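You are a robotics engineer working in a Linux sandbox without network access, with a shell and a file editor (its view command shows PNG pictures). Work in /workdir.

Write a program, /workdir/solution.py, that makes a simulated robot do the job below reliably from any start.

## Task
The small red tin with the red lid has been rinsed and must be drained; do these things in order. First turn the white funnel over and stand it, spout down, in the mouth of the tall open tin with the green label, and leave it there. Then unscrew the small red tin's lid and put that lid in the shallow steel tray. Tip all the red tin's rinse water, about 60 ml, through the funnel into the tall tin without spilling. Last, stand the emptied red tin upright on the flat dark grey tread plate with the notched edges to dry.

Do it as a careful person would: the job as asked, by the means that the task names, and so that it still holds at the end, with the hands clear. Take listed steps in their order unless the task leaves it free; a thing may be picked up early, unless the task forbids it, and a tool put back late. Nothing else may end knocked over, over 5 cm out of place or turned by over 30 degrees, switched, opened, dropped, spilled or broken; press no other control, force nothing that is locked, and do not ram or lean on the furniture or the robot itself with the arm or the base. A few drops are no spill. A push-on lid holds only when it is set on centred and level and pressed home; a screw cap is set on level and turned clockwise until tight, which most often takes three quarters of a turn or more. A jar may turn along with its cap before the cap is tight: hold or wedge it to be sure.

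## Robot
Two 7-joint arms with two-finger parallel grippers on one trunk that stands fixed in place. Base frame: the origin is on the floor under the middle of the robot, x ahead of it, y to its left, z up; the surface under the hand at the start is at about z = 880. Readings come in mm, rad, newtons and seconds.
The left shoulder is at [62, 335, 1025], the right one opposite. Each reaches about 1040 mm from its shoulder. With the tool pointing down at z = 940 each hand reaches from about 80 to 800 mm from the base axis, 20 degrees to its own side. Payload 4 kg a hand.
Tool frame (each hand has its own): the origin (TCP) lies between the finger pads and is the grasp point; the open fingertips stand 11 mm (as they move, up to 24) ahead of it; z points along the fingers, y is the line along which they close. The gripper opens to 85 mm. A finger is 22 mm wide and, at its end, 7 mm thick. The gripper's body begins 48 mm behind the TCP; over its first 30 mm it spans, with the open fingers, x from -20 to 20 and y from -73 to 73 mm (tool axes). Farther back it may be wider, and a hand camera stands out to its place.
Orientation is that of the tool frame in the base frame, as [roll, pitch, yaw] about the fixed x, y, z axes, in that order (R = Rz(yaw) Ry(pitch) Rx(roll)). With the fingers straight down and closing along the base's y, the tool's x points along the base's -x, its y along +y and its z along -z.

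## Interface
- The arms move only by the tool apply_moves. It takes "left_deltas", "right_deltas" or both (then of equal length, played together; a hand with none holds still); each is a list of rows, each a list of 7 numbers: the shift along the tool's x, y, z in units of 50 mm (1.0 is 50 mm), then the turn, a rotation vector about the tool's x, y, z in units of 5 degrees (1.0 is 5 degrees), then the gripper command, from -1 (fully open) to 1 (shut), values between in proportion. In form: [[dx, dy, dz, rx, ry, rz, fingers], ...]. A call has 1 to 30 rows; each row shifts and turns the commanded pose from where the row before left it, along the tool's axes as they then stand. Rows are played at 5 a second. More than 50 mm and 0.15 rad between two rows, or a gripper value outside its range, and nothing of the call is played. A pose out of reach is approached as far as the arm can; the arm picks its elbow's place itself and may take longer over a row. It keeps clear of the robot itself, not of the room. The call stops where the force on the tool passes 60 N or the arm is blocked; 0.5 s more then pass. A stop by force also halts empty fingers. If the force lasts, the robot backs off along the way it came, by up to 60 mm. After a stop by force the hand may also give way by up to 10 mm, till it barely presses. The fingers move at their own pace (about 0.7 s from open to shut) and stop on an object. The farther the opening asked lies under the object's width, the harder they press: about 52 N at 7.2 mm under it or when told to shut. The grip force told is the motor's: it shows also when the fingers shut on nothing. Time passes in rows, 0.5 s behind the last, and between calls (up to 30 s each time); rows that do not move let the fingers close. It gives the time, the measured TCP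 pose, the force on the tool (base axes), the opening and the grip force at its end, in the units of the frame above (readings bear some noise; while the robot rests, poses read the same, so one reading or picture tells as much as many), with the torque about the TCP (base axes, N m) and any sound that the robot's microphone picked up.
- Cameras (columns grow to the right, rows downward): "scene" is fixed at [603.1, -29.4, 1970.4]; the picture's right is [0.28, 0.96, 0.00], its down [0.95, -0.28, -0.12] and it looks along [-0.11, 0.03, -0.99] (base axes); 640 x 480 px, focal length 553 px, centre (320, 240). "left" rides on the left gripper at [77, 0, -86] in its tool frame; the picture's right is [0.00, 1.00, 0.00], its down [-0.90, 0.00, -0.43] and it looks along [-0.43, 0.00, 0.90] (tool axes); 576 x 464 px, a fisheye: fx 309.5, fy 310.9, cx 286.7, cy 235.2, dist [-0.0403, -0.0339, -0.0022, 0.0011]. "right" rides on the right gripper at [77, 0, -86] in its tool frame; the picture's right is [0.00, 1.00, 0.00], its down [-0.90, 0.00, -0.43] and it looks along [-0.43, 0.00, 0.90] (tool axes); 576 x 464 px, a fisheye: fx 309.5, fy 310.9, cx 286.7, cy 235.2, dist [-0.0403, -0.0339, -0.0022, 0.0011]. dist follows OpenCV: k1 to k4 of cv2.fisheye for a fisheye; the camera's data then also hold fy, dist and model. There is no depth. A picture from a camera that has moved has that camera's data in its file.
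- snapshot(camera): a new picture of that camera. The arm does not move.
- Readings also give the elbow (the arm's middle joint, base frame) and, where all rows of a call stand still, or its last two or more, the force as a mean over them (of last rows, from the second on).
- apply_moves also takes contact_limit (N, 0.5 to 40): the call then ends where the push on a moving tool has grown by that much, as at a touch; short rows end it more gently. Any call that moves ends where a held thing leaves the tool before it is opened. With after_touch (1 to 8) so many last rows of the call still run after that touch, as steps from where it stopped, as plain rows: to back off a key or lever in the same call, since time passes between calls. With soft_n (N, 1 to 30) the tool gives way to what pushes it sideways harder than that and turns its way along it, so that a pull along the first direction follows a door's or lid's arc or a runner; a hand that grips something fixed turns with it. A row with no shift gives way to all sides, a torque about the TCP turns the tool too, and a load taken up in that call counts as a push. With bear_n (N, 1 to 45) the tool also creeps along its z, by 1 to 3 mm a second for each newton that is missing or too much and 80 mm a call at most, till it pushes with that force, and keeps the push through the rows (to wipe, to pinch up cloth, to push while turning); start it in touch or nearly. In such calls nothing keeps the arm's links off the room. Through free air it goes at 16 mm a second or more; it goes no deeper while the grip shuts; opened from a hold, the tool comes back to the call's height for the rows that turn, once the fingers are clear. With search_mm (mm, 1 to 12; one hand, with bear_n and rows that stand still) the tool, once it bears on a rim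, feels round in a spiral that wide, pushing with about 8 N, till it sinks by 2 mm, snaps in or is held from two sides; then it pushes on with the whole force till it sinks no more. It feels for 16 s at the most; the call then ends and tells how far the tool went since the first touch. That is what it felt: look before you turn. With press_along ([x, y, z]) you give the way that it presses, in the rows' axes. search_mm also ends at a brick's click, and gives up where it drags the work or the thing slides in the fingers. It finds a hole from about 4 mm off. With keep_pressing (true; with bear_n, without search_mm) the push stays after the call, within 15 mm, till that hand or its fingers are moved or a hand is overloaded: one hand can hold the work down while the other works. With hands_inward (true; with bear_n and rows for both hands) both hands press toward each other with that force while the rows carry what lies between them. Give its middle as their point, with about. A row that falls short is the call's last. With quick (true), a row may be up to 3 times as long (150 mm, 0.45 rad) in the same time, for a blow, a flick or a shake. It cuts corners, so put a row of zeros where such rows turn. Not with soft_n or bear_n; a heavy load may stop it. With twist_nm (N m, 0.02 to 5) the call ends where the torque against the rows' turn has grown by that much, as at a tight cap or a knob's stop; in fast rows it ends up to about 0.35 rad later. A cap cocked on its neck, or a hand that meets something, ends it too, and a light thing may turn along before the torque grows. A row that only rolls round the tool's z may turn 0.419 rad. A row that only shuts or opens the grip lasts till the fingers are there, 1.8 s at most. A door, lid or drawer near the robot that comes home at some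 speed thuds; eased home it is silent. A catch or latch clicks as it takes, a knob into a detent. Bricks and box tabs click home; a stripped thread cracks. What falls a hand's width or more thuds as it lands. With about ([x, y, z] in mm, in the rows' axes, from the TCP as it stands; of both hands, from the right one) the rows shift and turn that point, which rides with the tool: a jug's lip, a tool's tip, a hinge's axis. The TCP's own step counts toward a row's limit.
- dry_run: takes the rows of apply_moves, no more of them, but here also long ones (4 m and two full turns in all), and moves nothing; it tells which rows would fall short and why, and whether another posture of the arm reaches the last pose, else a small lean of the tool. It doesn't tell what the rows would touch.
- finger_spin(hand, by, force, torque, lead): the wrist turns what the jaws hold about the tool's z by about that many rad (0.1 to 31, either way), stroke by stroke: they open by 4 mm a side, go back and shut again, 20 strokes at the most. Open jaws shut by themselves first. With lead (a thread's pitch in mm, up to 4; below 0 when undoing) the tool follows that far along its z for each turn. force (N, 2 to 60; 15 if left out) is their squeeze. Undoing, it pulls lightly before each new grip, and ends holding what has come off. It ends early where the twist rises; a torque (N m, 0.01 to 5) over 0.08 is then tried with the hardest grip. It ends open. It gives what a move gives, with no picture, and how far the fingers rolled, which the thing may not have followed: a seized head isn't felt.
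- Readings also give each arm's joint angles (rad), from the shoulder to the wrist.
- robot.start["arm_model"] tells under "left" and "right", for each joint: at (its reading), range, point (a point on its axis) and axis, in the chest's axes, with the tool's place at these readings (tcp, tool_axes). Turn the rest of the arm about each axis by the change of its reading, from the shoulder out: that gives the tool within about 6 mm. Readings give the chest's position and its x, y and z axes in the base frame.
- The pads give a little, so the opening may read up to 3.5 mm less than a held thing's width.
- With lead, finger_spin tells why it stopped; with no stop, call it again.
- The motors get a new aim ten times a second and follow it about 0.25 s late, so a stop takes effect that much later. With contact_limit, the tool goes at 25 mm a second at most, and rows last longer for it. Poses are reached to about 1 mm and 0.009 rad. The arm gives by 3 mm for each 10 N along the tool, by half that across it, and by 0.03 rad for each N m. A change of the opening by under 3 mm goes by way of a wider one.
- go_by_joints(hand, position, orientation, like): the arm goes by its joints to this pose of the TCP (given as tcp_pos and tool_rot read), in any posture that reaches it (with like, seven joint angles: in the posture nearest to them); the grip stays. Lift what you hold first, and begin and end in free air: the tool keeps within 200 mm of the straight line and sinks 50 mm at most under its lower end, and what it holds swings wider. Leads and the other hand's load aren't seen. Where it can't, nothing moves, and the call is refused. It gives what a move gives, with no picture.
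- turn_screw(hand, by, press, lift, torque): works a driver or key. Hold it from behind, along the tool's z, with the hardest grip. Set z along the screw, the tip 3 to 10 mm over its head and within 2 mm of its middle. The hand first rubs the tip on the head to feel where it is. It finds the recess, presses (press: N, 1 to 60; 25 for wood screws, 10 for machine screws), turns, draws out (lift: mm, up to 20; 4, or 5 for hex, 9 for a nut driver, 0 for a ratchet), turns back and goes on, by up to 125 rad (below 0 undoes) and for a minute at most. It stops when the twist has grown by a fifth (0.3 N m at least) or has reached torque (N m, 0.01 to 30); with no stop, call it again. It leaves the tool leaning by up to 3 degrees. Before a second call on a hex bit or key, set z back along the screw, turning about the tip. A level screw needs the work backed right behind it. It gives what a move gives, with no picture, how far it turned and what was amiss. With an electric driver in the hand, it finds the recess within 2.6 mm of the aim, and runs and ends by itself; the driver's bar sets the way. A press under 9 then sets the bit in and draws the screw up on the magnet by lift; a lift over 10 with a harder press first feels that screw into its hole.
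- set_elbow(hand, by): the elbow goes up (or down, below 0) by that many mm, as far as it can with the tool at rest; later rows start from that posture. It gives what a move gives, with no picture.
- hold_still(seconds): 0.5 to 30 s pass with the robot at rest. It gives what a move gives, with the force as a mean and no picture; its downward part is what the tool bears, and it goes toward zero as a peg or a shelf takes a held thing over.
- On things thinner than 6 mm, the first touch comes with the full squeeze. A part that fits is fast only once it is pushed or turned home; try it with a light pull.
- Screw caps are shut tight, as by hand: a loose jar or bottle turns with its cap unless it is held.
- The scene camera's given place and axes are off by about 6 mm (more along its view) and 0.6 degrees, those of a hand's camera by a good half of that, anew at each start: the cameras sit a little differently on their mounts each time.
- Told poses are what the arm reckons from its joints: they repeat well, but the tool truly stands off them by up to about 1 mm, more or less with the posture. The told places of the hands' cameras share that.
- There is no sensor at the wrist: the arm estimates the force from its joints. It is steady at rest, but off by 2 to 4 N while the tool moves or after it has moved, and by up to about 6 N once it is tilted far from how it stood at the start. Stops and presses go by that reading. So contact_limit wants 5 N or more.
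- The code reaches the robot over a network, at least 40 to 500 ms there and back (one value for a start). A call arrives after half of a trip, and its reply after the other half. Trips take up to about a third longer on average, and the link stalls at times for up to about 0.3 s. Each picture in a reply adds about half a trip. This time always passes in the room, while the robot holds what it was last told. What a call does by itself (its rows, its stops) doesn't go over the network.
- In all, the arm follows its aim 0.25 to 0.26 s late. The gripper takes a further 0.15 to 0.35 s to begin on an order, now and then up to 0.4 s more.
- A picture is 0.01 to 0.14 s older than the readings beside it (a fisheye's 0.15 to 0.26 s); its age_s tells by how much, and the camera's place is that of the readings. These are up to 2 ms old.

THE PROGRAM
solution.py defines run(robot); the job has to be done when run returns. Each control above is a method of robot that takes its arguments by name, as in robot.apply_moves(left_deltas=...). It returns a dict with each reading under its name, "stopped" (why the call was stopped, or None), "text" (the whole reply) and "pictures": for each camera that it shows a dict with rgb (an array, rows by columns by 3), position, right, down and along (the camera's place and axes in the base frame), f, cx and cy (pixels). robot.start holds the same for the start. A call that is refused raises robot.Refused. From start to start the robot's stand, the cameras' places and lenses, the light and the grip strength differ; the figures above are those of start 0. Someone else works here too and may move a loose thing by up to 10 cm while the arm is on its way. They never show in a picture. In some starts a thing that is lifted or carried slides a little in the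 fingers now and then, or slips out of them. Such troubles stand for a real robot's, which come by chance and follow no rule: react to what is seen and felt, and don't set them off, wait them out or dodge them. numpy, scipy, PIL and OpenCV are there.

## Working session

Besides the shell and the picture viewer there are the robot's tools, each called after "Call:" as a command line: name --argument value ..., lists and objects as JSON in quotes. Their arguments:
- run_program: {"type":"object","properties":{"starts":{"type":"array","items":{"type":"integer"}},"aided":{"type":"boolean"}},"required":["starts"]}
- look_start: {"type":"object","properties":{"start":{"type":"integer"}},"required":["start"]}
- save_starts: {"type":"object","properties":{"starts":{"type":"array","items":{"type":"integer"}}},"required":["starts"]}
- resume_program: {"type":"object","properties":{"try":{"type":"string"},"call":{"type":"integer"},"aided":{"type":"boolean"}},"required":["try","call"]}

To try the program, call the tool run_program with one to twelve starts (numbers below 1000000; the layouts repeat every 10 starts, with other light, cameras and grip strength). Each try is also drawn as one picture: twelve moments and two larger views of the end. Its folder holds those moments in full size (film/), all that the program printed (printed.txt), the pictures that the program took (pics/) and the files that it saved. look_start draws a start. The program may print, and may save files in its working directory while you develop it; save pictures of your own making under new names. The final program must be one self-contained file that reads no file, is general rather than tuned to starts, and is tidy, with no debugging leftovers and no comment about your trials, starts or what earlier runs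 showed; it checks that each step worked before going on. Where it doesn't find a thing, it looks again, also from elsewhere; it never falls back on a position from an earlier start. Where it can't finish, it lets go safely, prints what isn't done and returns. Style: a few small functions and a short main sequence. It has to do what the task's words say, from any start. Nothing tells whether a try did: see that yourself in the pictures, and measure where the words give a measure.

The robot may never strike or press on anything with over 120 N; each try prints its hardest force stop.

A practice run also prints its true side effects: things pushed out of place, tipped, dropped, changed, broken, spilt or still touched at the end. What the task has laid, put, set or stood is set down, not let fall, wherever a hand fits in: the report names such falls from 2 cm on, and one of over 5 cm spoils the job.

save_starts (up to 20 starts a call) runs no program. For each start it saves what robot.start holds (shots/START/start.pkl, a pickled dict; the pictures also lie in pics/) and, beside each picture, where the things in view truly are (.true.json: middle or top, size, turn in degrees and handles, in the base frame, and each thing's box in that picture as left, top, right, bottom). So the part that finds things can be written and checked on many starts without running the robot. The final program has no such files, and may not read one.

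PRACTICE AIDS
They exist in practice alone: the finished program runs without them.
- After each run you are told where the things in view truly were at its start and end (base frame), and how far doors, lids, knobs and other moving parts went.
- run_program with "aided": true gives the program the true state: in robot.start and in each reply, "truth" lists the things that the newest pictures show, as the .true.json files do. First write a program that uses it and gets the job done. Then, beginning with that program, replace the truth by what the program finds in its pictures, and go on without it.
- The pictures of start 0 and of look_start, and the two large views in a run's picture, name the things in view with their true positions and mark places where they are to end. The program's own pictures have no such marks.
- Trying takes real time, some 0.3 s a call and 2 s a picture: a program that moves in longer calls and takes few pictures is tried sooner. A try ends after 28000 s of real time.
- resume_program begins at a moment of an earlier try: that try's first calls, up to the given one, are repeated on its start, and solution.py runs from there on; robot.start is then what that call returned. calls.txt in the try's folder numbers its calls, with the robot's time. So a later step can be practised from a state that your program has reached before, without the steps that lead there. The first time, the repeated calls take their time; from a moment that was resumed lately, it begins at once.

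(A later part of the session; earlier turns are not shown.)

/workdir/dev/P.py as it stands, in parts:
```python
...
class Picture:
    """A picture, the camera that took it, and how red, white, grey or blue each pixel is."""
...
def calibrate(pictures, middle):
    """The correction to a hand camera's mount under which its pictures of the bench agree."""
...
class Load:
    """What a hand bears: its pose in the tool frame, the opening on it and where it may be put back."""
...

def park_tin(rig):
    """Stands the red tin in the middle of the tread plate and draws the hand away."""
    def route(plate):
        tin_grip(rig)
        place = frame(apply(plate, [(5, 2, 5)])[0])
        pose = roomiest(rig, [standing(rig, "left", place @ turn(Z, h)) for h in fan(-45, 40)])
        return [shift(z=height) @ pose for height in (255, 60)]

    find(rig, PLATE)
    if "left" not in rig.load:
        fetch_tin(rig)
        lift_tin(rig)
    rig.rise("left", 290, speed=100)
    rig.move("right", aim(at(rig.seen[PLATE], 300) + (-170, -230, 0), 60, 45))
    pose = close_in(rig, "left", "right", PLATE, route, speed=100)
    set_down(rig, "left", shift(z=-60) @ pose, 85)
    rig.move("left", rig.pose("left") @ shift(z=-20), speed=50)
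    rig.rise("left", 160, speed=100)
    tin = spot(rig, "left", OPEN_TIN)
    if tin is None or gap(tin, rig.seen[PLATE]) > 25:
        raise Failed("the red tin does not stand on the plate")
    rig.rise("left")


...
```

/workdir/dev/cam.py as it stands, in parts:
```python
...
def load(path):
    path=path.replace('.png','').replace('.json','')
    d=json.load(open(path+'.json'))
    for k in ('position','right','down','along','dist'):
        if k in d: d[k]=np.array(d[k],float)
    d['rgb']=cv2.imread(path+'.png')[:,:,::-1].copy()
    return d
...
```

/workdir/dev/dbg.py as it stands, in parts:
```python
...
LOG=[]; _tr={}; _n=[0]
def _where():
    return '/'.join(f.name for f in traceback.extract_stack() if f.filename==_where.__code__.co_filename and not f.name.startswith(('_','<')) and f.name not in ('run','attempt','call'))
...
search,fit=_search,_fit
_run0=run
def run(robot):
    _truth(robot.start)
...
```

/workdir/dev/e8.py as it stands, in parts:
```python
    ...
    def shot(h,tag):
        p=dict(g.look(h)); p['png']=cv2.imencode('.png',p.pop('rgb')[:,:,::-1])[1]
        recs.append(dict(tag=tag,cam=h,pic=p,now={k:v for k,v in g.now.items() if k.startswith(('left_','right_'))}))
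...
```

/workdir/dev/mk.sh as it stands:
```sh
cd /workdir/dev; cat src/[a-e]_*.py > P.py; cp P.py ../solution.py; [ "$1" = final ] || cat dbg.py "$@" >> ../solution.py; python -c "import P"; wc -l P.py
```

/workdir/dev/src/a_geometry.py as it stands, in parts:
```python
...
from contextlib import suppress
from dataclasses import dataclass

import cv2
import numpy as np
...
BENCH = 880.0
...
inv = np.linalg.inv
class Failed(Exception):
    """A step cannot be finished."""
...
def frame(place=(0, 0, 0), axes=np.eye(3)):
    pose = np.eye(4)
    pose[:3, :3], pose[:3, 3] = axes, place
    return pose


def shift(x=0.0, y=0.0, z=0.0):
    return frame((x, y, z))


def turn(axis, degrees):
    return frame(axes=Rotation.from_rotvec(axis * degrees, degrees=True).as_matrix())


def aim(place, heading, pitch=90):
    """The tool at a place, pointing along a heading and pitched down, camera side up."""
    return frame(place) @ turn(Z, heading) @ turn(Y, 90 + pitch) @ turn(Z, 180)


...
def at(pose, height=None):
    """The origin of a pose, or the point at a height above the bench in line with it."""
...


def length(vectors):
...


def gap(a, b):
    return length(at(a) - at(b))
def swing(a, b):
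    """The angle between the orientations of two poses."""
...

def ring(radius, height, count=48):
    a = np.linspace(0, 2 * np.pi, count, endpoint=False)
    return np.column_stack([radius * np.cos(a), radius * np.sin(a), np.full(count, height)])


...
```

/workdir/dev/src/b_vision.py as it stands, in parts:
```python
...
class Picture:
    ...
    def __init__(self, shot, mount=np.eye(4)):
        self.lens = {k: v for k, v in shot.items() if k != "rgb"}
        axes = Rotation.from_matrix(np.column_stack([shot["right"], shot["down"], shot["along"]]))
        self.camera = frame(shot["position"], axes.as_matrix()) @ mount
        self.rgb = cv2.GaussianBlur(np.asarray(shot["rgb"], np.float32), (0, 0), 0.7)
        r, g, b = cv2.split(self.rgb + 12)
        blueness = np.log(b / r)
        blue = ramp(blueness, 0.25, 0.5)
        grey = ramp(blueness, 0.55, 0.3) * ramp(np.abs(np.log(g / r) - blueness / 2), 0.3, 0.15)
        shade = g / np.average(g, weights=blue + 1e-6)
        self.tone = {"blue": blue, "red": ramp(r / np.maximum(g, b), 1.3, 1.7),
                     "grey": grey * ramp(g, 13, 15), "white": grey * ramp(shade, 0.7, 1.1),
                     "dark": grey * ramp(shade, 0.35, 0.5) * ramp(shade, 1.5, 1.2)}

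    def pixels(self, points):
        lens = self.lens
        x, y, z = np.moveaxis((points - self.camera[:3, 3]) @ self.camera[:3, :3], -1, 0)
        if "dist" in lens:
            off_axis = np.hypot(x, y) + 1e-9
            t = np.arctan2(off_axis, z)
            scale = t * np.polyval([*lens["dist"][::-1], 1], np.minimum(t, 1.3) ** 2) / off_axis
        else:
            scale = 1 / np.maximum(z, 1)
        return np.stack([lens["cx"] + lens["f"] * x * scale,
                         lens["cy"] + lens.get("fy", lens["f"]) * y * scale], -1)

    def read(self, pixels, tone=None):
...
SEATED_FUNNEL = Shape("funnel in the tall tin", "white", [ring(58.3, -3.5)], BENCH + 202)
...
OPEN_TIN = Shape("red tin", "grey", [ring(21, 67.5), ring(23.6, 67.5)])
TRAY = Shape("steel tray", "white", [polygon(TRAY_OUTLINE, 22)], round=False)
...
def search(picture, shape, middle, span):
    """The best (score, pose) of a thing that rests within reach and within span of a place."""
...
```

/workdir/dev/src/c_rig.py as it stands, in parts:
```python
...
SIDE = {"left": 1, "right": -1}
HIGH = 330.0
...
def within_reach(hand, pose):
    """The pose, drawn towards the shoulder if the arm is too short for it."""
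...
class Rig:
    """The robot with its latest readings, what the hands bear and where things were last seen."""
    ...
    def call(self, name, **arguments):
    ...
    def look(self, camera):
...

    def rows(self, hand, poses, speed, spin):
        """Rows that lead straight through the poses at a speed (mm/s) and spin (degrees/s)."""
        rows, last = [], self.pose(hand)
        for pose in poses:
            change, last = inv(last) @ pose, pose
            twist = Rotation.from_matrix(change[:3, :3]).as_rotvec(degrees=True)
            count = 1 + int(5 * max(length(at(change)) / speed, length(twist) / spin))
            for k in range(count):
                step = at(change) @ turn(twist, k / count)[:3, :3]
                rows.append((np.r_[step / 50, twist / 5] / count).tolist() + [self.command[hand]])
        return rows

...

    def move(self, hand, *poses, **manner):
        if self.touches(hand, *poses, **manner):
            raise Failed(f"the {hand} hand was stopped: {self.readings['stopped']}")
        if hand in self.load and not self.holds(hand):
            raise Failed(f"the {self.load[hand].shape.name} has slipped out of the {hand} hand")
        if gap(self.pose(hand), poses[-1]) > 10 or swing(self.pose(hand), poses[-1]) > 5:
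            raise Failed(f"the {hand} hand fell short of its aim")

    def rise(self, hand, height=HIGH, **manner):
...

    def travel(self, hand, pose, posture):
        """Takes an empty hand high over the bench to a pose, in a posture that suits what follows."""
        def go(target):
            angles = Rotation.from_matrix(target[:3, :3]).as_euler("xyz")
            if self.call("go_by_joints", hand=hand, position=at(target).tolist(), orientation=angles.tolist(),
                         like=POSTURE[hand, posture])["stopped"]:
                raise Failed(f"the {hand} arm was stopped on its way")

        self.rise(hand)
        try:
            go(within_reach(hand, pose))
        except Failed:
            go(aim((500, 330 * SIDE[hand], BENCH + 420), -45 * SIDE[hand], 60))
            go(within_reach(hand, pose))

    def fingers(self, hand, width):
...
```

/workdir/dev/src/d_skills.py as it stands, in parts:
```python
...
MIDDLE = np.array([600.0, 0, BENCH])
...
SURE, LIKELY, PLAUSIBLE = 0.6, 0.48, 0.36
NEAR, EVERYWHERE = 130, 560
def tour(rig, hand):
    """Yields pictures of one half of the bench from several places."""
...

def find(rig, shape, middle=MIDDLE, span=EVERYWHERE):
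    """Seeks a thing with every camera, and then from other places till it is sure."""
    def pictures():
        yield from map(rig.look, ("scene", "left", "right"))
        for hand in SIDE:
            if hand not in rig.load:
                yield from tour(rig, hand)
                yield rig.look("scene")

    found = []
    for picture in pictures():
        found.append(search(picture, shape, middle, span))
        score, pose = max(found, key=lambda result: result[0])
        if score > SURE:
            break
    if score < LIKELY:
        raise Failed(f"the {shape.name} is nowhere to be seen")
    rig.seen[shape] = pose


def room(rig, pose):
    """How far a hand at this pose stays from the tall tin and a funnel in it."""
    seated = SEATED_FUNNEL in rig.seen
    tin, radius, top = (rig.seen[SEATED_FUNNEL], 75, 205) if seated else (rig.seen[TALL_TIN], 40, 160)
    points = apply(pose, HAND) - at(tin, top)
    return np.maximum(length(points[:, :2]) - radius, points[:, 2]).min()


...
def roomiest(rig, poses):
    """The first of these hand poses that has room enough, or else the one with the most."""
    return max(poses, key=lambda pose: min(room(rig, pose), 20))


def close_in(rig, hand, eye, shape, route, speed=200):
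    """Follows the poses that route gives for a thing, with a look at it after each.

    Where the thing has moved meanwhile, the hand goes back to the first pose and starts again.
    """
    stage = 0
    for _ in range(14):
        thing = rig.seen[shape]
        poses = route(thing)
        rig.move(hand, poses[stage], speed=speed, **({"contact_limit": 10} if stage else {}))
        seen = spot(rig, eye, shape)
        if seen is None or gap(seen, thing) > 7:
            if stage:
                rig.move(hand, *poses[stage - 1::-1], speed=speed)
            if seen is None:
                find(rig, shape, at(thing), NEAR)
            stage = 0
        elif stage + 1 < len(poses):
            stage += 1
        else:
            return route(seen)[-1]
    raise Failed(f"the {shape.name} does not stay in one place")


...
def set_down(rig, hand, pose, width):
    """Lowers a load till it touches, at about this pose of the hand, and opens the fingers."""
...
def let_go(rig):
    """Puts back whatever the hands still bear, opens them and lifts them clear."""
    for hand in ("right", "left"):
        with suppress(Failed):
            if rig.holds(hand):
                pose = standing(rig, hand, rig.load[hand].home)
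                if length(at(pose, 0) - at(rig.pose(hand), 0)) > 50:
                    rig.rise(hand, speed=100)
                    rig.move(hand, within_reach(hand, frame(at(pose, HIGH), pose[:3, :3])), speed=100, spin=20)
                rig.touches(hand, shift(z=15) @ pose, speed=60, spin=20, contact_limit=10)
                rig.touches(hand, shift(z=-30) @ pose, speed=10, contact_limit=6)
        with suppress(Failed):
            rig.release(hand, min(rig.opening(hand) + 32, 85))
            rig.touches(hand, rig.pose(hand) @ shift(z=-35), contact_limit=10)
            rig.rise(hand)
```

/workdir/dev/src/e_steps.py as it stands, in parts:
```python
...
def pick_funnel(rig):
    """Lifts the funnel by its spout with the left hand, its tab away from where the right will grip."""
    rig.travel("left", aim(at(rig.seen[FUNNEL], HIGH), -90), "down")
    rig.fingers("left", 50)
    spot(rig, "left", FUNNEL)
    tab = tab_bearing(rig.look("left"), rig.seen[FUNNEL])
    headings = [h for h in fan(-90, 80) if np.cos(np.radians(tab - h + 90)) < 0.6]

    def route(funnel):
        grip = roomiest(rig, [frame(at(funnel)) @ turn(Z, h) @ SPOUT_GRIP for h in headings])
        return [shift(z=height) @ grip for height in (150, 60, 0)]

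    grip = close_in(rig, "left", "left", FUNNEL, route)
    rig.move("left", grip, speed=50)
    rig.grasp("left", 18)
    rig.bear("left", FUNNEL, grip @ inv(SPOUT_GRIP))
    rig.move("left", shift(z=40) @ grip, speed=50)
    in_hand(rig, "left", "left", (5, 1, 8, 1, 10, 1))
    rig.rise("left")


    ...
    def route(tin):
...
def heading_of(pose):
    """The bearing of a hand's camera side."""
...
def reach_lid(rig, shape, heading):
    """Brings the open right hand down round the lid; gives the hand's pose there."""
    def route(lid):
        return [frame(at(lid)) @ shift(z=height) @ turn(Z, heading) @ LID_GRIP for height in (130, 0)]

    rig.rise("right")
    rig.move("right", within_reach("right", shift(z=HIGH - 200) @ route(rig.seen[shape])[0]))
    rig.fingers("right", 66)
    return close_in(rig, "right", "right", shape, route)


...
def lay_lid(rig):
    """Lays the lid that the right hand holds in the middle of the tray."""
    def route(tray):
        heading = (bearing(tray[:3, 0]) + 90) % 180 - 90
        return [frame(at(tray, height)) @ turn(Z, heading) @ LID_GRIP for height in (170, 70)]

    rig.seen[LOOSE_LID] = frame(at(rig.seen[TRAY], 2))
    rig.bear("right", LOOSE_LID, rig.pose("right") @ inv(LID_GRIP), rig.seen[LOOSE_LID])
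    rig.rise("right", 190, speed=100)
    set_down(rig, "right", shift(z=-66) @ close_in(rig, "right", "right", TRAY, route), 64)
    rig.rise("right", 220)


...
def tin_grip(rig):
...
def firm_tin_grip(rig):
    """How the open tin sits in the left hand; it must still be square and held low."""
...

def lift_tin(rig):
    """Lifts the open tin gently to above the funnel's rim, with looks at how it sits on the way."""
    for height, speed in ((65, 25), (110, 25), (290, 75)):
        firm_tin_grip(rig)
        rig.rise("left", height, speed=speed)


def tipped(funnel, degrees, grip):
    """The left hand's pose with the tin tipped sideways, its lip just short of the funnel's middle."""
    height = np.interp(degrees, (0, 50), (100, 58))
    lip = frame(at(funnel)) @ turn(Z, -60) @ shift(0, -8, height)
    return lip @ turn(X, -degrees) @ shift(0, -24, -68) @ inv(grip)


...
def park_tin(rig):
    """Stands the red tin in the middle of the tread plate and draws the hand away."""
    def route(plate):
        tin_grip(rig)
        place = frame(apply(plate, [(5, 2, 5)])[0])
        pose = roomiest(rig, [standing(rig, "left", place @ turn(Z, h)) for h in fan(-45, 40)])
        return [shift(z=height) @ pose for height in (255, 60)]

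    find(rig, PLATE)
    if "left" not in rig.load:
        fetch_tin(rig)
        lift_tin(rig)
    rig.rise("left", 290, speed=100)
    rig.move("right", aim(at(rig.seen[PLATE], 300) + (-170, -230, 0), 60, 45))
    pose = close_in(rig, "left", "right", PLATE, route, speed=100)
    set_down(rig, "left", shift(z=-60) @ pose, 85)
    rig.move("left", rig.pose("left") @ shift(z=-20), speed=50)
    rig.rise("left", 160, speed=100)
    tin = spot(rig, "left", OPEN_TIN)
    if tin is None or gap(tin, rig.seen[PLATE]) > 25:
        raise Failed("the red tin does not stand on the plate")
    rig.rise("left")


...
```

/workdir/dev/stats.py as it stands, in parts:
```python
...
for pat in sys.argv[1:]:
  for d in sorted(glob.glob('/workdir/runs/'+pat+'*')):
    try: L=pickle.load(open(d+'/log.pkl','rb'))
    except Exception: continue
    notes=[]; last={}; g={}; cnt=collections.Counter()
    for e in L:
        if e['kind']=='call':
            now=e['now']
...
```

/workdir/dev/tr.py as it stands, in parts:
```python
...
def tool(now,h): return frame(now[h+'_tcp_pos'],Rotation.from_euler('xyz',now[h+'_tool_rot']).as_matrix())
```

```bash
cd /workdir/dev; cp -r src src_v1; cat > ed.py <<'E'
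def sub(p,a,b):
    s=open(p).read(); assert s.count(a)==1,(p,a,s.count(a)); open(p,'w').write(s.replace(a,b))
def cut(p,a,b,new):
    s=open(p).read(); i=s.index(a); j=s.index(b,i) if b else len(s); open(p,'w').write(s[:i]+new+s[j:])
a,b,c,d,e='src/a_geometry.py','src/b_vision.py','src/c_rig.py','src/d_skills.py','src/e_steps.py'
E
python - <<'E'
from ed import *
sub(a,'''def ring(radius''','''def between(start, end, step, degrees):
    """Poses on the straight way from start to end, at most a step and so many degrees apart."""
    change = inv(start) @ end
    twist = Rotation.from_matrix(change[:3, :3]).as_rotvec(degrees=True)
    count = 1 + int(max(length(at(change)) / step, length(twist) / degrees))
    return [start @ frame(at(change) * k / count) @ turn(twist, k / count) for k in range(1, count + 1)]


def ring(radius''')
sub(a,'from dataclasses import dataclass\n','from dataclasses import dataclass\nfrom itertools import pairwise\n')
cut(c,'    def rows(self','    def move(self','''    def rows(self, hand, path):
        changes = [inv(a) @ b for a, b in pairwise([self.pose(hand), *path])]
        return [[*at(change) / 50, *Rotation.from_matrix(change[:3, :3]).as_rotvec(degrees=True) / 5,
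                 self.command[hand]] for change in changes]

    def touches(self, hand, *poses, speed=200, spin=38, escort=None, **limit):
        """Moves straight through the poses (mm/s, degrees/s); tells whether something stopped the hand.

        An escort is a function that gives the right hand's pose for each pose of the left.
        """
        path = [pose for a, b in pairwise([self.pose(hand), *poses]) for pose in between(a, b, speed / 5, spin / 5)]
        rows = {hand + "_deltas": self.rows(hand, path)}
        if escort:
            rows["right_deltas"] = self.rows("right", map(escort, path))
        return any(self.call("apply_moves", **{name: rows[name][k:k + 30] for name in rows}, **limit)["stopped"]
                   for k in range(0, len(path), 30))

''')
sub(c,'''    def travel(self''','''    def hop(self, hand, pose, **manner):
        """Goes to a pose; unless it is close by, the way is up, across and down."""
        if length(at(pose, 0) - at(self.pose(hand), 0)) > 30 or swing(pose, self.pose(hand)) > 30:
            self.rise(hand, **manner)
            self.move(hand, within_reach(hand, frame(at(pose, HIGH), pose[:3, :3])), **manner)
        self.move(hand, pose, **manner)

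    def travel(self''')
cut(d,'def find(rig','def room(','''def views(rig):
    """Yields pictures from every camera, then from other places."""
    yield from map(rig.look, ("scene", "left", "right"))
    for hand in SIDE:
        if not rig.load or hand == "right" and hand not in rig.load:
            yield from tour(rig, hand)
            yield rig.look("scene")


def find(rig, shape, middle=MIDDLE, span=EVERYWHERE):
    """Seeks a thing till it shows clearly from above, or at the same place from two viewpoints."""
    sightings = []
    for picture in views(rig):
        score, pose = search(picture, shape, middle, span)
        if score > LIKELY:
            agreed = any(gap(pose, seen) < 35 and gap(picture.camera, eye) > 80 for seen, eye in sightings)
            if agreed or score > SURE and not picture.fisheye:
                rig.seen[shape] = pose
                return
            sightings.append((pose, picture.camera))
    raise Failed(f"the {shape.name} is nowhere to be seen")


''')
sub(d,'''        if not rig.load or hand == "right" and hand not in rig.load:
''','''        if hand not in rig.load:
''')
sub(b,'''        axes = Rotation.from_matrix(np.column_stack([shot["right"]''','''        self.fisheye = "dist" in shot
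        axes = Rotation.from_matrix(np.column_stack([shot["right"]''')
sub(b,'if "dist" in lens:','if self.fisheye:')
sub(d,'''    return max(poses, key=lambda pose: min(room(rig, pose), 20))
''','''    best = max(poses, key=lambda pose: min(room(rig, pose), 20))
    if room(rig, best) < 0:
        raise Failed("there is no room for the hand beside the tall tin")
    return best
''')
sub(d,'''        rig.move(hand, poses[stage], speed=speed, **({"contact_limit": 10} if stage else {}))
''','''        if stage:
            rig.move(hand, poses[stage], contact_limit=10)
        else:
            rig.hop(hand, poses[0], speed=speed)
''')
sub(d,'''                if length(at(pose, 0) - at(rig.pose(hand), 0)) > 50:
                    rig.rise(hand, speed=100)
                    rig.move(hand, within_reach(hand, frame(at(pose, HIGH), pose[:3, :3])), speed=100, spin=20)
''','''                if length(at(pose, 0) - at(rig.pose(hand), 0)) > 50:
                    rig.hop(hand, shift(z=60) @ pose, speed=100, spin=20)
''')
sub(e,'''    rig.rise("right")
    rig.move("right", within_reach("right", shift(z=HIGH - 200) @ route(rig.seen[shape])[0]))
    rig.fingers''','''    rig.fingers''')
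sub(e,'''    rig.rise("right", 190, speed=100)
    set_down(rig, "right", shift(z=-66) @ close_in(rig, "right", "right", TRAY, route), 64)''','''    set_down(rig, "right", shift(z=-66) @ close_in(rig, "right", "right", TRAY, route, speed=100), 64)''')
cut(e,'def lift_tin','def tipped','''def beneath(tin, heading):
    """The right hand's pose with its fingers just under the tin, sloped as little as the bench allows."""
    slope = np.interp(tin[2, 3] - BENCH, (50, 100), (36, 0))
    return frame(at(tin)) @ turn(Z, heading) @ aim((-27, 0, -4), 0, slope) @ shift(x=-11, z=19)


def carry_tin(rig, place, heading):
    """Carries the open tin gently up and over to a place, the right hand beneath it in case it slips."""
    def escort(left):
        return beneath(left @ rig.load["left"].grip, heading_of(left) + 145)

    def aside(left):
        return frame(turn(Z, heading_of(left) + 145)[:3, 0] * -60) @ escort(left)

    def upright(place, heading):
        return frame(place) @ turn(Z, heading) @ inv(firm_tin_grip(rig))

    tin, start = rig.pose("left") @ tin_grip(rig), heading_of(rig.pose("left"))
    lifted = upright(at(tin, 50), start)
    rig.fingers("right", 20)
    rig.hop("right", aside(lifted))
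    rig.move("left", lifted, speed=25)
    firm_tin_grip(rig)
    try:
        rig.move("right", escort(rig.pose("left")), speed=75)
        rig.move("left", upright(at(tin, 100), start), speed=25, escort=escort)
        rig.move("left", upright(at(tin, place[2] - BENCH), start), speed=60, escort=escort)
        rig.move("left", upright(place, heading), speed=60, spin=15, escort=escort)
    finally:
        away = turn(Z, heading_of(rig.pose("left")) + 145)[:3, 0] * -90
        rig.move("right", frame(away) @ shift(z=-2) @ rig.pose("right"), speed=75)


''')
sub(e,'''    rig.rise("right")
    rig.move("right", aim(at(rig.seen[SEATED_FUNNEL], 390) + (30, -270, 0), 75, 40))
    lift_tin(rig)
''','''    carry_tin(rig, at(rig.seen[SEATED_FUNNEL], 280) + (-28, -16, 0), -60)
    rig.move("right", aim(at(rig.seen[SEATED_FUNNEL], 390) + (30, -270, 0), 75, 40))
''')
sub(e,'''        lift_tin(rig)
    rig.rise("left", 290, speed=100)
''','''    rig.rise("left", 290, speed=100)
''')
E
cat > inj.py <<'E'


# ======== test only: let the left grip go slack once in the middle of a move, at a given height
SLACK_AT=None
_touch0=Rig.call; _done=[0]
def _inj(s,name,**kw):
    if name=='apply_moves' and SLACK_AT and not _done[0] and 'left_deltas' in kw and 'left' in s.load and s.load['left'].shape is OPEN_TIN and 'carry_tin' in _where():
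        T=s.pose('left'); rows=[list(r) for r in kw['left_deltas']]
        for k,r in enumerate(rows):
            T=T@shift(*np.array(r[:3])*50)@turn(np.array(r[3:6]),5)
            if (T@s.load['left'].grip)[2,3]-BENCH>SLACK_AT and k+4<len(rows):
                for q in rows[k:k+3]: q[6]=1-2*57/85
                _done[0]=1; kw['left_deltas']=rows; print('slack at',round((T@s.load['left'].grip)[2,3]-BENCH)); break
    return _touch0(s,name,**kw)
Rig.call=_inj
E
sh mk.sh
```

```text
849 P.py
```

Call:
run_program --starts '[31]' --aided true

```text
start 31: the program ran to its end; ended at 321 s after 169 calls; force stops 0; side effects: none; picture: runs/016_start31/film.png
truly, at the start (base frame, mm): funnel middle [450.0, 240.0, 942.0], turned -90.0 degrees; steam oil tin middle [500.0, 50.0, 959.0], turned -90.0 degrees; tapping paste tin middle [420.0, -130.0, 914.0], turned -90.0 degrees; tread plate middle [751.0, 93.0, 883.0], turned -90.0 degrees; lid middle [420.0, -130.0, 946.0], turned -90.0 degrees; lid middle [370.0, 130.0, 885.0], turned -90.0 degrees; steel parts tray middle [400.0, -320.0, 891.0], turned -90.0 degrees
truly, at the end (base frame, mm): funnel middle [494.0, 58.0, 1018.0], turned 116.0 degrees; steam oil tin middle [500.0, 50.0, 959.0], turned -90.0 degrees; tapping paste tin middle [754.0, 94.0, 918.0], turned -90.0 degrees; tread plate middle [751.0, 93.0, 883.0], turned -90.0 degrees; union nut on the gauge pipe middle [583.0, -156.0, 886.0], turned -89.0 degrees; pressure gauge middle [652.0, -167.0, 890.0], turned -89.0 degrees; thick copper pipe middle [644.0, -145.0, 887.0], turned -90.0 degrees; thin copper pipe middle [670.0, -151.0, 882.0], turned -90.0 degrees; union nut on the bent pipe middle [625.0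, -214.0, 885.0], turned -90.0 degrees; bent copper pipe middle [660.0, -233.0, 887.0], turned -90.0 degrees; valve adjuster middle [758.0, -70.0, 909.0], turned to -0.0 degrees (shut -180.0, open 180.0); valve adjuster middle [756.0, -20.0, 909.0], turned to 0.0 degrees (shut -180.0, open 180.0); copper channel middle [657.0, -3.0, 884.0], turned -90.0 degrees; copper washer middle [728.0, -202.0, 881.0], turned -90.0 degrees; safety valve middle [758.0, -70.0, 894.0], turned -90.0 degrees; safety valve middle [756.0, -20.0, 894.0], turned -90.0 degrees
truly, parts that move: timer dial turns from 0 (shut) to 120 (open) degrees: 0 at the start, 0 to 0 on the way, 0 at the end; valve lever turns from 0 (shut) to 60 (open) degrees: -0 at the start, -0 to -0 on the way, -0 at the end; valve adjuster turns from -180 (shut) to 180 (open) degrees: 0 at the start, 0 to 0 on the way, -0 at the end; valve adjuster turns from -180 (shut) to 180 (open) degrees: 0 at the start, 0 to 0 on the way, 0 at the end; valve adjuster turns from -180 (shut) to 180 (open) degrees: -0 at the start, -0 to -0 on the way, -0 at the end; pump lever turns from 0 (shut) to 30 (open) degrees: -0 at the start, -0 to -0 on the way, -0 at the end
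Done.
```

```bash
cd /workdir/dev; python show.py 016_start31 c 108 145 | cut -c1-190; grep -n "" ../runs/016_start31/calls.txt | sed -n '112,116p'; ls ../runs/016_start31/pics | grep png | tail -24 | tr '\n' ' '
```

```text
108 open_tin/lay_lid/close_in/move/touches 210.6  L [417, -126, 911] 53.6 R [400, -319, 972] 52.5
   109 open_tin/lay_lid/close_in/spot right TRAY 0.46 [399, -321, 880] tilt 0 err [-1.0, -1.0, 0.0]
110 open_tin/lay_lid/set_down/move/touches 213.1  L [417, -126, 911] 53.6 R [399, -321, 921] 52.5
111 open_tin/lay_lid/set_down/touches 215.7 stopped in row 9 (right hand): the force on the tool changed L [417, -126, 911] 53.6 R [399, -321, 907] 52.5
112 open_tin/lay_lid/set_down/release/fingers 217.2  L [417, -126, 911] 53.6 R [399, -321, 907] 64.4
113 open_tin/lay_lid/rise/move/touches 219.0  L [417, -126, 911] 53.6 R [399, -322, 1099] 64.4
   114 open_tin/spot right LOOSE_LID 0.74 [399, -321, 882] tilt 0 err [1.0, -0.0, -2.0]
   115 drain_tin/carry_tin/tin_grip/in_hand left OPEN_TIN 0.73 [422, -127, 880] tilt 1 err [1.0, 1.0, 0.0]
   116 ry_tin/upright/firm_tin_grip/tin_grip/in_hand left OPEN_TIN 0.73 [422, -128, 880] tilt 1 err [2.0, 0.0, -0.0]
117 drain_tin/carry_tin/fingers 222.4  L [417, -126, 911] 53.6 R [399, -322, 1100] 20.0
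118 drain_tin/carry_tin/hop/rise/move/touches 223.7  L [417, -126, 911] 53.6 R [399, -322, 1210] 20.0
119 drain_tin/carry_tin/hop/move/touches 227.6  L [417, -126, 911] 53.6 R [439, -204, 1210] 20.0
120 drain_tin/carry_tin/hop/move/touches 230.0  L [416, -126, 911] 53.6 R [438, -205, 906] 20.0
121 drain_tin/carry_tin/move/touches 233.0  L [417, -125, 962] 53.6 R [438, -205, 906] 20.0
   122 _tin/carry_tin/firm_tin_grip/tin_grip/in_hand left OPEN_TIN 0.74 [421, -127, 930] tilt 0 err [2.0, -0.0, 0.0]
123 drain_tin/carry_tin/move/touches 235.4  L [417, -125, 961] 53.6 R [425, -144, 906] 20.0
   124 ry_tin/upright/firm_tin_grip/tin_grip/in_hand left OPEN_TIN 0.75 [421, -127, 930] tilt 1 err [1.0, 0.0, 0.0]
125 drain_tin/carry_tin/move/touches 238.7  L [417, -125, 1011] 53.6 R [423, -136, 966] 20.0
   126 ry_tin/upright/firm_tin_grip/tin_grip/in_hand left OPEN_TIN 0.75 [421, -127, 980] tilt 1 err [0.0, 1.0, 0.0]
127 drain_tin/carry_tin/move/touches 243.1  L [418, -125, 1190] 53.6 R [423, -135, 1144] 20.0
   128 ry_tin/upright/firm_tin_grip/tin_grip/in_hand left OPEN_TIN 0.76 [422, -127, 1160] tilt 0 err [1.0, 1.0, 1.0]
129 drain_tin/carry_tin/move/touches 249.7  L [471, 36, 1191] 53.6 R [472, 26, 1145] 20.0
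130 drain_tin/carry_tin/move/touches 251.9  L [471, 36, 1191] 53.6 R [457, -62, 1144] 20.0
131 drain_tin/move/touches 254.1  L [472, 36, 1191] 53.6 R [532, -221, 1270] 20.0
   132 close_in/route/firm_tin_grip/tin_grip/in_hand left OPEN_TIN 0.74 [474, 32, 1159] tilt 1 err [2.0, 1.0, 0.0]
133 drain_tin/close_in/hop/move/touches 255.6  L [471, 38, 1175] 53.6 R [532, -221, 1270] 20.0
   134 drain_tin/close_in/spot right SEATED_FUNNEL 0.59 [500, 49, 1082] tilt 0 err [1.0, 0.0, 2.0]
   135 close_in/route/firm_tin_grip/tin_grip/in_hand left OPEN_TIN 0.76 [474, 34, 1145] tilt 0 err [1.0, 1.0, 1.0]
136 drain_tin/close_in/move/touches 258.8  L [469, 37, 1144] 53.6 R [532, -220, 1270] 20.0
   137 drain_tin/close_in/spot right SEATED_FUNNEL 0.51 [501, 48, 1082] tilt 0 err [2.0, -1.0, 2.0]
   138 close_in/route/firm_tin_grip/tin_grip/in_hand left OPEN_TIN 0.76 [471, 33, 1113] tilt 0 err [0.0, 0.0, 0.0]
139 drain_tin/move/touches 261.0  L [470, 36, 1146] 53.6 R [533, -220, 1270] 20.0
140 drain_tin/tip/move/touches 263.8  L [454, 26, 1136] 53.6 R [532, -221, 1270] 20.0
   141 drain_tin/tin_grip/in_hand left OPEN_TIN 0.74 [439, 13, 1114] tilt 44 err [1.0, 1.0, 1.0]
142 drain_tin/tip/move/touches 269.8  L [460, 29, 1166] 53.6 R [532, -220, 1270] 20.0
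   143 drain_tin/tin_grip/in_hand left OPEN_TIN 0.68 [437, 11, 1167] tilt 91 err [2.0, 1.0, 0.0]
144 drain_tin/tip/move/touches 273.6  L [477, 40, 1183] 53.6 R [532, -221, 1270] 20.0
   145 drain_tin/tin_grip/in_hand left OPEN_TIN 0.69 [459, 26, 1200] tilt 127 err [1.0, 2.0, -0.0]
112:112 217.2 s apply_moves
113:113 219.0 s apply_moves
114:114 219.3 s snapshot
115:115 220.1 s snapshot
116:116 220.6 s snapshot
139_right.png 140_left.png 141_left.png 148_left.png 150_left.png 152_left.png 155_left.png 159_left.png 161_right.png 163_left.png 165_right.png 166_left.png 169_left.png 172_left.png 174_left.png 177_scene.png 180_left.png 184_right.png 185_left.png 187_right.png 188_left.png 191_right.png 192_left.png 198_left.png 
```

```bash
cd /workdir/dev; python - <<'E'
from ed import *
sub('dbg.py','''_run0=run
''','''_attempt0=attempt
def _name(s): return [k for k,v in globals().items() if v is s and k.isupper()][0]
def attempt(rig,step,*a):
    LOG.append(dict(kind='state',n=_n[0],step=step.__name__,mount=dict(rig.mount),command=dict(rig.command),seen={_name(k):v for k,v in rig.seen.items()},load={h:(_name(l.shape),l.grip,l.width,l.home) for h,l in rig.load.items()}))
    return _attempt0(rig,step,*a)
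_run0=run
''')
for f in ('show.py','stats.py'):
    sub(f,"    for e in L:\n","    for e in L:\n"+("        if e['kind']=='state':\n            if a<=e['n']<=b: print('== step',e['step'],'after call',e['n'])\n            continue\n" if f=='show.py' else "        if e['kind']=='state': continue\n"))
E
cat > mkres.py <<'E'
# usage: mkres.py RUN STEP [LASTSTEP] -> res.py (appended to the dev build for resume_program)
import pickle,sys,base64
L=pickle.load(open('/workdir/runs/'+sys.argv[1]+'/log.pkl','rb'))
st=[e for e in L if e['kind']=='state' and e['step']==sys.argv[2]][0]
last=sys.argv[3] if len(sys.argv)>3 else 'park_tin'
open('res.py','w').write('''
import base64
_st=pickle.loads(base64.b64decode(%r))
_names=[s.__name__ for s,_ in STEPS]
STEPS=STEPS[_names.index(%r):_names.index(%r)+1]
_init0=Rig.__init__
def _init(s,robot):
    _init0(s,robot); G=globals(); s.mount=_st['mount']; s.command=_st['command']; s.seen={G[k]:v for k,v in _st['seen'].items()}
    s.load={h:Load(G[l[0]],*l[1:]) for h,l in _st['load'].items()}
    if 'left_tcp_pos' not in s.readings: s.call('hold_still',seconds=0.5)
Rig.__init__=_init
'''%(base64.b64encode(pickle.dumps(st)).decode(),sys.argv[2],last))
print('resume at call',st['n'])
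E
echo "SLACK_AT=150" > par.py; sh mk.sh inj.py par.py
```

```text
849 P.py
```

Call:
run_program --starts '[32]' --aided true

```text
start 32: the program ran to its end; ended at 282 s after 164 calls; force stops 0; side effects: none; picture: runs/017_start32/film.png
truly, at the start (base frame, mm): funnel middle [500.0, 190.0, 942.0], turned -90.0 degrees; steam oil tin middle [550.0, 0.0, 959.0], turned -90.0 degrees; tapping paste tin middle [470.0, -180.0, 914.0], turned -90.0 degrees; tread plate middle [801.0, 43.0, 883.0], turned -90.0 degrees; lid middle [470.0, -180.0, 946.0], turned -90.0 degrees; lid middle [420.0, 80.0, 885.0], turned -90.0 degrees; steel parts tray middle [450.0, -370.0, 891.0], turned -90.0 degrees
truly, at the end (base frame, mm): funnel middle [545.0, 10.0, 1019.0], turned 116.0 degrees; steam oil tin middle [550.0, 0.0, 959.0], turned -91.0 degrees; tapping paste tin middle [807.0, 47.0, 918.0], turned -82.0 degrees; tread plate middle [801.0, 43.0, 883.0], turned -90.0 degrees; union nut on the gauge pipe middle [633.0, -206.0, 886.0], turned -89.0 degrees; pressure gauge middle [702.0, -217.0, 890.0], turned -89.0 degrees; thick copper pipe middle [694.0, -195.0, 887.0], turned -90.0 degrees; union nut on the bent pipe middle [675.0, -264.0, 885.0], turned -90.0 degrees; thin copper pipe middle [720.0, -201.0, 882.0], turned -90.0 degrees; bent copper pipe middle [710.0, -283.0, 887.0], turned -90.0 degrees; valve adjuster middle [806.0, -70.0, 909.0], turned to 0.0 degrees (shut -180.0, open 180.0); copper channel middle [707.0, -53.0, 884.0], turned -90.0 degrees; valve adjuster middle [808.0, -120.0, 909.0], turned to -0.0 degrees (shut -180.0, open 180.0); safety valve middle [806.0, -70.0, 894.0], turned -90.0 degrees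; copper trough middle [706.0, -14.0, 885.0], turned -90.0 degrees; copper washer middle [778.0, -252.0, 881.0], turned -90.0 degrees
truly, parts that move: timer dial turns from 0 (shut) to 120 (open) degrees: 0 at the start, 0 to 0 on the way, 0 at the end; valve lever turns from 0 (shut) to 60 (open) degrees: -0 at the start, -0 to -0 on the way, -0 at the end; valve adjuster turns from -180 (shut) to 180 (open) degrees: 0 at the start, 0 to 0 on the way, 0 at the end; valve adjuster turns from -180 (shut) to 180 (open) degrees: 0 at the start, 0 to 0 on the way, 0 at the end; valve adjuster turns from -180 (shut) to 180 (open) degrees: -0 at the start, -0 to -0 on the way, -0 at the end
slack at 160
Done.
```

```bash
cd /workdir/dev; python show.py 017_start32 c 109 126 | cut -c1-190; python mkres.py 017_start32 drain_tin drain_tin; echo "SLACK_AT=54" > par.py; sh mk.sh inj.py par.py res.py; ls ../runs/017_start32/pics | grep png | tail -24 | tr '\n' ' '
```

```text
   109 open_tin/spot right LOOSE_LID 0.77 [451, -369, 882] tilt 0 err [0.0, 1.0, -2.0]
== step drain_tin after call 109
   110 drain_tin/carry_tin/tin_grip/in_hand left OPEN_TIN 0.73 [469, -186, 880] tilt 1 err [-1.0, -2.0, 0.0]
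   111 ry_tin/upright/firm_tin_grip/tin_grip/in_hand left OPEN_TIN 0.74 [469, -186, 880] tilt 1 err [-1.0, -2.0, 0.0]
112 drain_tin/carry_tin/fingers 193.0  L [464, -179, 910] 53.9 R [449, -370, 1100] 19.5
113 drain_tin/carry_tin/hop/rise/move/touches 194.2  L [464, -179, 910] 53.9 R [449, -371, 1210] 19.5
114 drain_tin/carry_tin/hop/move/touches 198.0  L [464, -179, 910] 53.9 R [494, -259, 1211] 19.5
115 drain_tin/carry_tin/hop/move/touches 200.2  L [464, -179, 910] 53.9 R [493, -260, 906] 19.5
116 drain_tin/carry_tin/move/touches 202.8  L [464, -180, 959] 53.9 R [493, -260, 906] 19.5
   117 _tin/carry_tin/firm_tin_grip/tin_grip/in_hand left OPEN_TIN 0.74 [468, -186, 930] tilt 0 err [-1.0, -3.0, -0.0]
118 drain_tin/carry_tin/move/touches 204.4  L [464, -180, 958] 53.9 R [473, -203, 905] 19.5
   119 ry_tin/upright/firm_tin_grip/tin_grip/in_hand left OPEN_TIN 0.74 [469, -186, 929] tilt 0 err [-1.0, -3.0, 0.0]
120 drain_tin/carry_tin/move/touches 207.5  L [464, -179, 1009] 53.9 R [472, -194, 965] 19.5
   121 ry_tin/upright/firm_tin_grip/tin_grip/in_hand left OPEN_TIN 0.74 [469, -185, 980] tilt 0 err [-1.0, -2.0, 0.0]
122 drain_tin/carry_tin/move/touches 211.4  L [464, -178, 1190] 53.9 R [471, -192, 1145] 19.5
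   123 ry_tin/upright/firm_tin_grip/tin_grip/in_hand left OPEN_TIN 0.73 [467, -183, 1156] tilt 1 err [-1.0, -3.0, 1.0]
124 drain_tin/carry_tin/move/touches 216.1  L [520, -16, 1194] 53.9 R [522, -28, 1146] 19.5
125 drain_tin/carry_tin/move/touches 218.1  L [520, -16, 1193] 53.9 R [523, -119, 1143] 19.5
126 drain_tin/move/touches 220.7  L [521, -16, 1194] 53.9 R [579, -274, 1270] 19.5
resume at call 109
849 P.py
134_right.png 135_left.png 136_left.png 143_left.png 145_left.png 147_left.png 150_left.png 154_left.png 156_right.png 157_left.png 160_right.png 161_left.png 164_left.png 166_left.png 169_left.png 172_scene.png 175_left.png 179_right.png 180_left.png 182_right.png 183_left.png 186_right.png 187_left.png 193_left.png 
```

Call:
resume_program --try "017_start32" --call 109 --aided true

```text
start 32: the program ran to its end; ended at 305 s after 63 calls; force stops 0; side effects: tapping paste is still touched; picture: runs/018_start32/film.png
truly, at the start (base frame, mm): funnel middle [500.0, 190.0, 942.0], turned -90.0 degrees; steam oil tin middle [550.0, 0.0, 959.0], turned -90.0 degrees; tapping paste tin middle [470.0, -180.0, 914.0], turned -90.0 degrees; tread plate middle [801.0, 43.0, 883.0], turned -90.0 degrees; lid middle [470.0, -180.0, 946.0], turned -90.0 degrees; lid middle [420.0, 80.0, 885.0], turned -90.0 degrees; steel parts tray middle [450.0, -370.0, 891.0], turned -90.0 degrees
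truly, at the end (base frame, mm): funnel middle [545.0, 10.0, 1019.0], turned 116.0 degrees; steam oil tin middle [550.0, 0.0, 959.0], turned -91.0 degrees; tapping paste tin middle [522.0, -16.0, 1148.0], turned -111.0 degrees; tread plate middle [801.0, 43.0, 883.0], turned -90.0 degrees; lid middle [420.0, 80.0, 885.0], turned -90.0 degrees; copper trough middle [706.0, -14.0, 885.0], turned -90.0 degrees; copper channel middle [707.0, -53.0, 884.0], turned -90.0 degrees; pressure gauge middle [702.0, -217.0, 890.0], turned -89.0 degrees; thin copper pipe middle [720.0, -201.0, 882.0], turned -90.0 degrees; thick copper pipe middle [694.0, -195.0, 887.0], turned -90.0 degrees; valve adjuster middle [806.0, -70.0, 909.0], turned to 0.0 degrees (shut -180.0, open 180.0); safety valve middle [806.0, -70.0, 894.0], turned -90.0 degrees; valve adjuster middle [808.0, -120.0, 909.0], turned to -0.0 degrees (shut -180.0, open 180.0); union nut on the bent pipe middle [675.0, -264.0, 885.0], turned -90.0 degrees; safety valve middle [808.0, -120.0, 894.0], turned -90.0 degrees; bent copper pipe middle [710.0, -283.0, 887.0], turned -90.0 degrees
truly, parts that move: timer dial turns from 0 (shut) to 120 (open) degrees: 0 at the start, 0 to 0 on the way, 0 at the end; valve lever turns from 0 (shut) to 60 (open) degrees: -0 at the start, -0 to -0 on the way, -0 at the end; valve adjuster turns from -180 (shut) to 180 (open) degrees: 0 at the start, 0 to 0 on the way, 0 at the end; valve adjuster turns from -180 (shut) to 180 (open) degrees: 0 at the start, 0 to 0 on the way, 0 at the end; valve adjuster turns from -180 (shut) to 180 (open) degrees: -0 at the start, -0 to -0 on the way, -0 at the end
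slack at 54
Trouble: the left hand fell short of its aim
Done.
```

```bash
cd /workdir/dev; python show.py 018_start32 c 6 48 | cut -c1-190;  ls ../runs/018_start32/pics | grep png | tr '\n' ' '
```

```text
6 drain_tin/carry_tin/hop/move/touches 200.0  L [464, -179, 910] 53.9 R [494, -260, 905] 19.5
7 drain_tin/carry_tin/move/touches 202.6  L [464, -179, 960] 53.9 R [494, -260, 906] 19.5
   8 _tin/carry_tin/firm_tin_grip/tin_grip/in_hand left OPEN_TIN 0.74 [469, -185, 930] tilt 0 err [-1.0, -3.0, -0.0]
9 drain_tin/carry_tin/move/touches 204.5  L [464, -179, 959] 53.9 R [474, -202, 906] 19.5
   10 ry_tin/upright/firm_tin_grip/tin_grip/in_hand left OPEN_TIN 0.74 [469, -185, 929] tilt 1 err [-1.0, -3.0, 0.0]
11 drain_tin/carry_tin/move/touches 207.6  L [468, -178, 1022] 52.4 R [474, -197, 956] 20.1
12 drain_tin/carry_tin/move/touches 209.7  L [464, -179, 1009] 52.1 R [502, -277, 960] 19.5
13 let_go/release/fingers 211.1  L [464, -179, 1009] 52.1 R [502, -277, 960] 51.5
14 let_go/touches 213.1  L [464, -179, 1009] 52.1 R [512, -310, 960] 51.5
15 let_go/rise/move/touches 215.1  L [464, -179, 1009] 52.1 R [513, -311, 1210] 51.5
16 let_go/touches 219.1 stopped in row 8 (left hand): the force on the tool changed  L [465, -177, 939] 51.5 R [513, -311, 1210] 51.5
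17 let_go/touches 220.4 stopped in row 3 (left hand): the force on the tool changed  L [464, -177, 939] 51.5 R [513, -311, 1210] 51.5
18 let_go/release/fingers 221.8  L [464, -177, 939] 83.1 R [513, -311, 1210] 51.5
19 let_go/touches 223.8  L [439, -157, 953] 83.1 R [513, -311, 1210] 51.5
20 let_go/rise/move/touches 226.0  L [438, -158, 1210] 83.1 R [513, -311, 1210] 51.5
   21 drain_tin/fetch_tin/find scene OPEN_TIN 0.58 [461, -180, 880] tilt 0 err [-16.0, 10.0, 0.0]
   22 drain_tin/fetch_tin/find left OPEN_TIN 0.58 [474, -193, 880] tilt 0 err [-3.0, -3.0, 0.0]
23 drain_tin/fetch_tin/hold_tin/travel/go 233.2  L [438, -158, 1210] 83.1 R [480, -380, 1211] 51.5
24 drain_tin/fetch_tin/hold_tin/travel/go 236.6  L [462, -183, 1210] 83.1 R [480, -380, 1210] 51.5
25 drain_tin/fetch_tin/hold_tin/fingers 237.4  L [462, -182, 1210] 83.1 R [480, -380, 1210] 51.5
26 /fetch_tin/hold_tin/close_in/hop/move/touches 240.9  L [462, -182, 1000] 83.1 R [480, -380, 1210] 51.5
   27 drain_tin/fetch_tin/hold_tin/close_in/spot left OPEN_TIN 0.69 [475, -192, 880] tilt 0 err [-2.0, -2.0, 0.0]
28 _tin/fetch_tin/hold_tin/close_in/move/touches 245.8  L [462, -181, 910] 83.1 R [480, -380, 1210] 51.5
   29 drain_tin/fetch_tin/hold_tin/close_in/spot left OPEN_TIN 0.72 [476, -191, 880] tilt 0 err [-1.0, -1.0, 0.0]
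30 drain_tin/fetch_tin/hold_tin/move/touches 248.3  L [471, -186, 910] 83.1 R [480, -380, 1210] 51.5
31 drain_tin/fetch_tin/hold_tin/grasp/fingers 250.2  L [471, -186, 910] 55.5 R [480, -380, 1210] 51.5
   32 drain_tin/carry_tin/tin_grip/in_hand left OPEN_TIN 0.72 [476, -193, 880] tilt 1 err [-2.0, -2.0, 0.0]
   33 ry_tin/upright/firm_tin_grip/tin_grip/in_hand left OPEN_TIN 0.72 [476, -193, 880] tilt 2 err [-1.0, -3.0, 0.0]
34 drain_tin/carry_tin/fingers 252.2  L [471, -186, 910] 55.5 R [480, -380, 1210] 19.5
35 drain_tin/carry_tin/hop/move/touches 256.0  L [471, -186, 910] 55.5 R [497, -268, 1210] 19.5
36 drain_tin/carry_tin/hop/move/touches 258.2  L [471, -186, 910] 55.5 R [496, -269, 906] 19.5
37 drain_tin/carry_tin/move/touches 261.0  L [471, -188, 960] 55.5 R [496, -269, 906] 19.5
   38 _tin/carry_tin/firm_tin_grip/tin_grip/in_hand left OPEN_TIN 0.74 [476, -193, 929] tilt 1 err [-1.0, -2.0, 0.0]
39 drain_tin/carry_tin/move/touches 262.9  L [472, -188, 960] 55.5 R [480, -210, 904] 19.5
   40 ry_tin/upright/firm_tin_grip/tin_grip/in_hand left OPEN_TIN 0.74 [476, -193, 929] tilt 0 err [-1.0, -2.0, 0.0]
41 drain_tin/carry_tin/move/touches 266.1  L [472, -187, 1010] 55.5 R [479, -201, 966] 19.5
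   42 ry_tin/upright/firm_tin_grip/tin_grip/in_hand left OPEN_TIN 0.75 [476, -193, 980] tilt 0 err [-2.0, -3.0, 0.0]
43 drain_tin/carry_tin/move/touches 270.0  L [472, -187, 1190] 55.5 R [478, -200, 1146] 19.5
   44 ry_tin/upright/firm_tin_grip/tin_grip/in_hand left OPEN_TIN 0.74 [476, -193, 1160] tilt 1 err [-1.0, -3.0, 0.0]
45 drain_tin/carry_tin/move/touches 274.4  L [519, -13, 1190] 55.5 R [521, -28, 1144] 19.5
46 drain_tin/carry_tin/move/touches 276.4  L [519, -13, 1189] 55.5 R [520, -118, 1142] 19.5
47 drain_tin/move/touches 278.4  L [519, -13, 1189] 55.5 R [578, -275, 1270] 19.5
   48 close_in/route/firm_tin_grip/tin_grip/in_hand left OPEN_TIN 0.75 [522, -20, 1159] tilt 0 err [-1.0, -2.0, 0.0]
135_right.png 136_left.png 137_left.png 144_left.png 146_left.png 159_scene.png 160_left.png 166_left.png 168_left.png 171_left.png 172_left.png 178_left.png 180_left.png 182_left.png 185_left.png 189_left.png 191_right.png 192_left.png 194_right.png 195_left.png 199_left.png 201_left.png 203_left.png 
```

```bash
cd /workdir/dev; python - <<'E'
from ed import *
sub(e,'''        rig.move("left", upright(at(tin, 100), start), speed=25, escort=escort)
        rig.move("left", upright(at(tin, place[2] - BENCH), start), speed=60, escort=escort)
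''','''        for height, speed in ((70, 25), (100, 25), (place[2] - BENCH, 60)):
            rig.move("left", upright(at(tin, height), start), speed=speed, escort=escort)
''')
E
sh mk.sh; cat > addstate.py <<'E'
import pickle,cam,glob,numpy as np
from tr import *
d='/workdir/runs/015_start11'
L=pickle.load(open(d+'/log.pkl','rb'))
L=[e for e in L if e['kind']!='state']
mount={'scene':np.eye(4)}
for h,s in SIDE.items():
    f=sorted(glob.glob(d+'/pics/*_%s.png'%h))[1:5]
    mount[h]=calibrate([Picture(cam.load(x[:-4])) for x in f],MIDDLE+(-50,250*s,0))
seen={e['shape']:e['pose'] for e in L if e['n']<=109 and e['kind']=='search'}
seen['SEATED_FUNNEL']=frame(at([e for e in L if e.get('shape')=='SEATED_FUNNEL'][0]['pose'],202))
now=[e for e in L if e['kind']=='call' and e['n']==109][0]['now']
tin=[e for e in L if e['n']==112 and e['kind']=='fit'][0]['pose']
L.append(dict(kind='state',n=109,step='drain_tin',mount=mount,command=dict(left=1.0,right=1-128/85),seen=seen,load={'left':('OPEN_TIN',inv(tool(now,'left'))@tin,53.6,frame(at(tin,0))@turn(Z,-40))}))
pickle.dump(L,open(d+'/log.pkl','wb')); print({h:at(m).round(1) for h,m in mount.items()})
E
python addstate.py; python mkres.py 015_start11 drain_tin; sh mk.sh res.py
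```

```text
849 P.py
{'scene': array([0., 0., 0.]), 'left': array([-1.4,  1. ,  3.2]), 'right': array([4.1, 2.6, 7.3])}
resume at call 109
849 P.py
```

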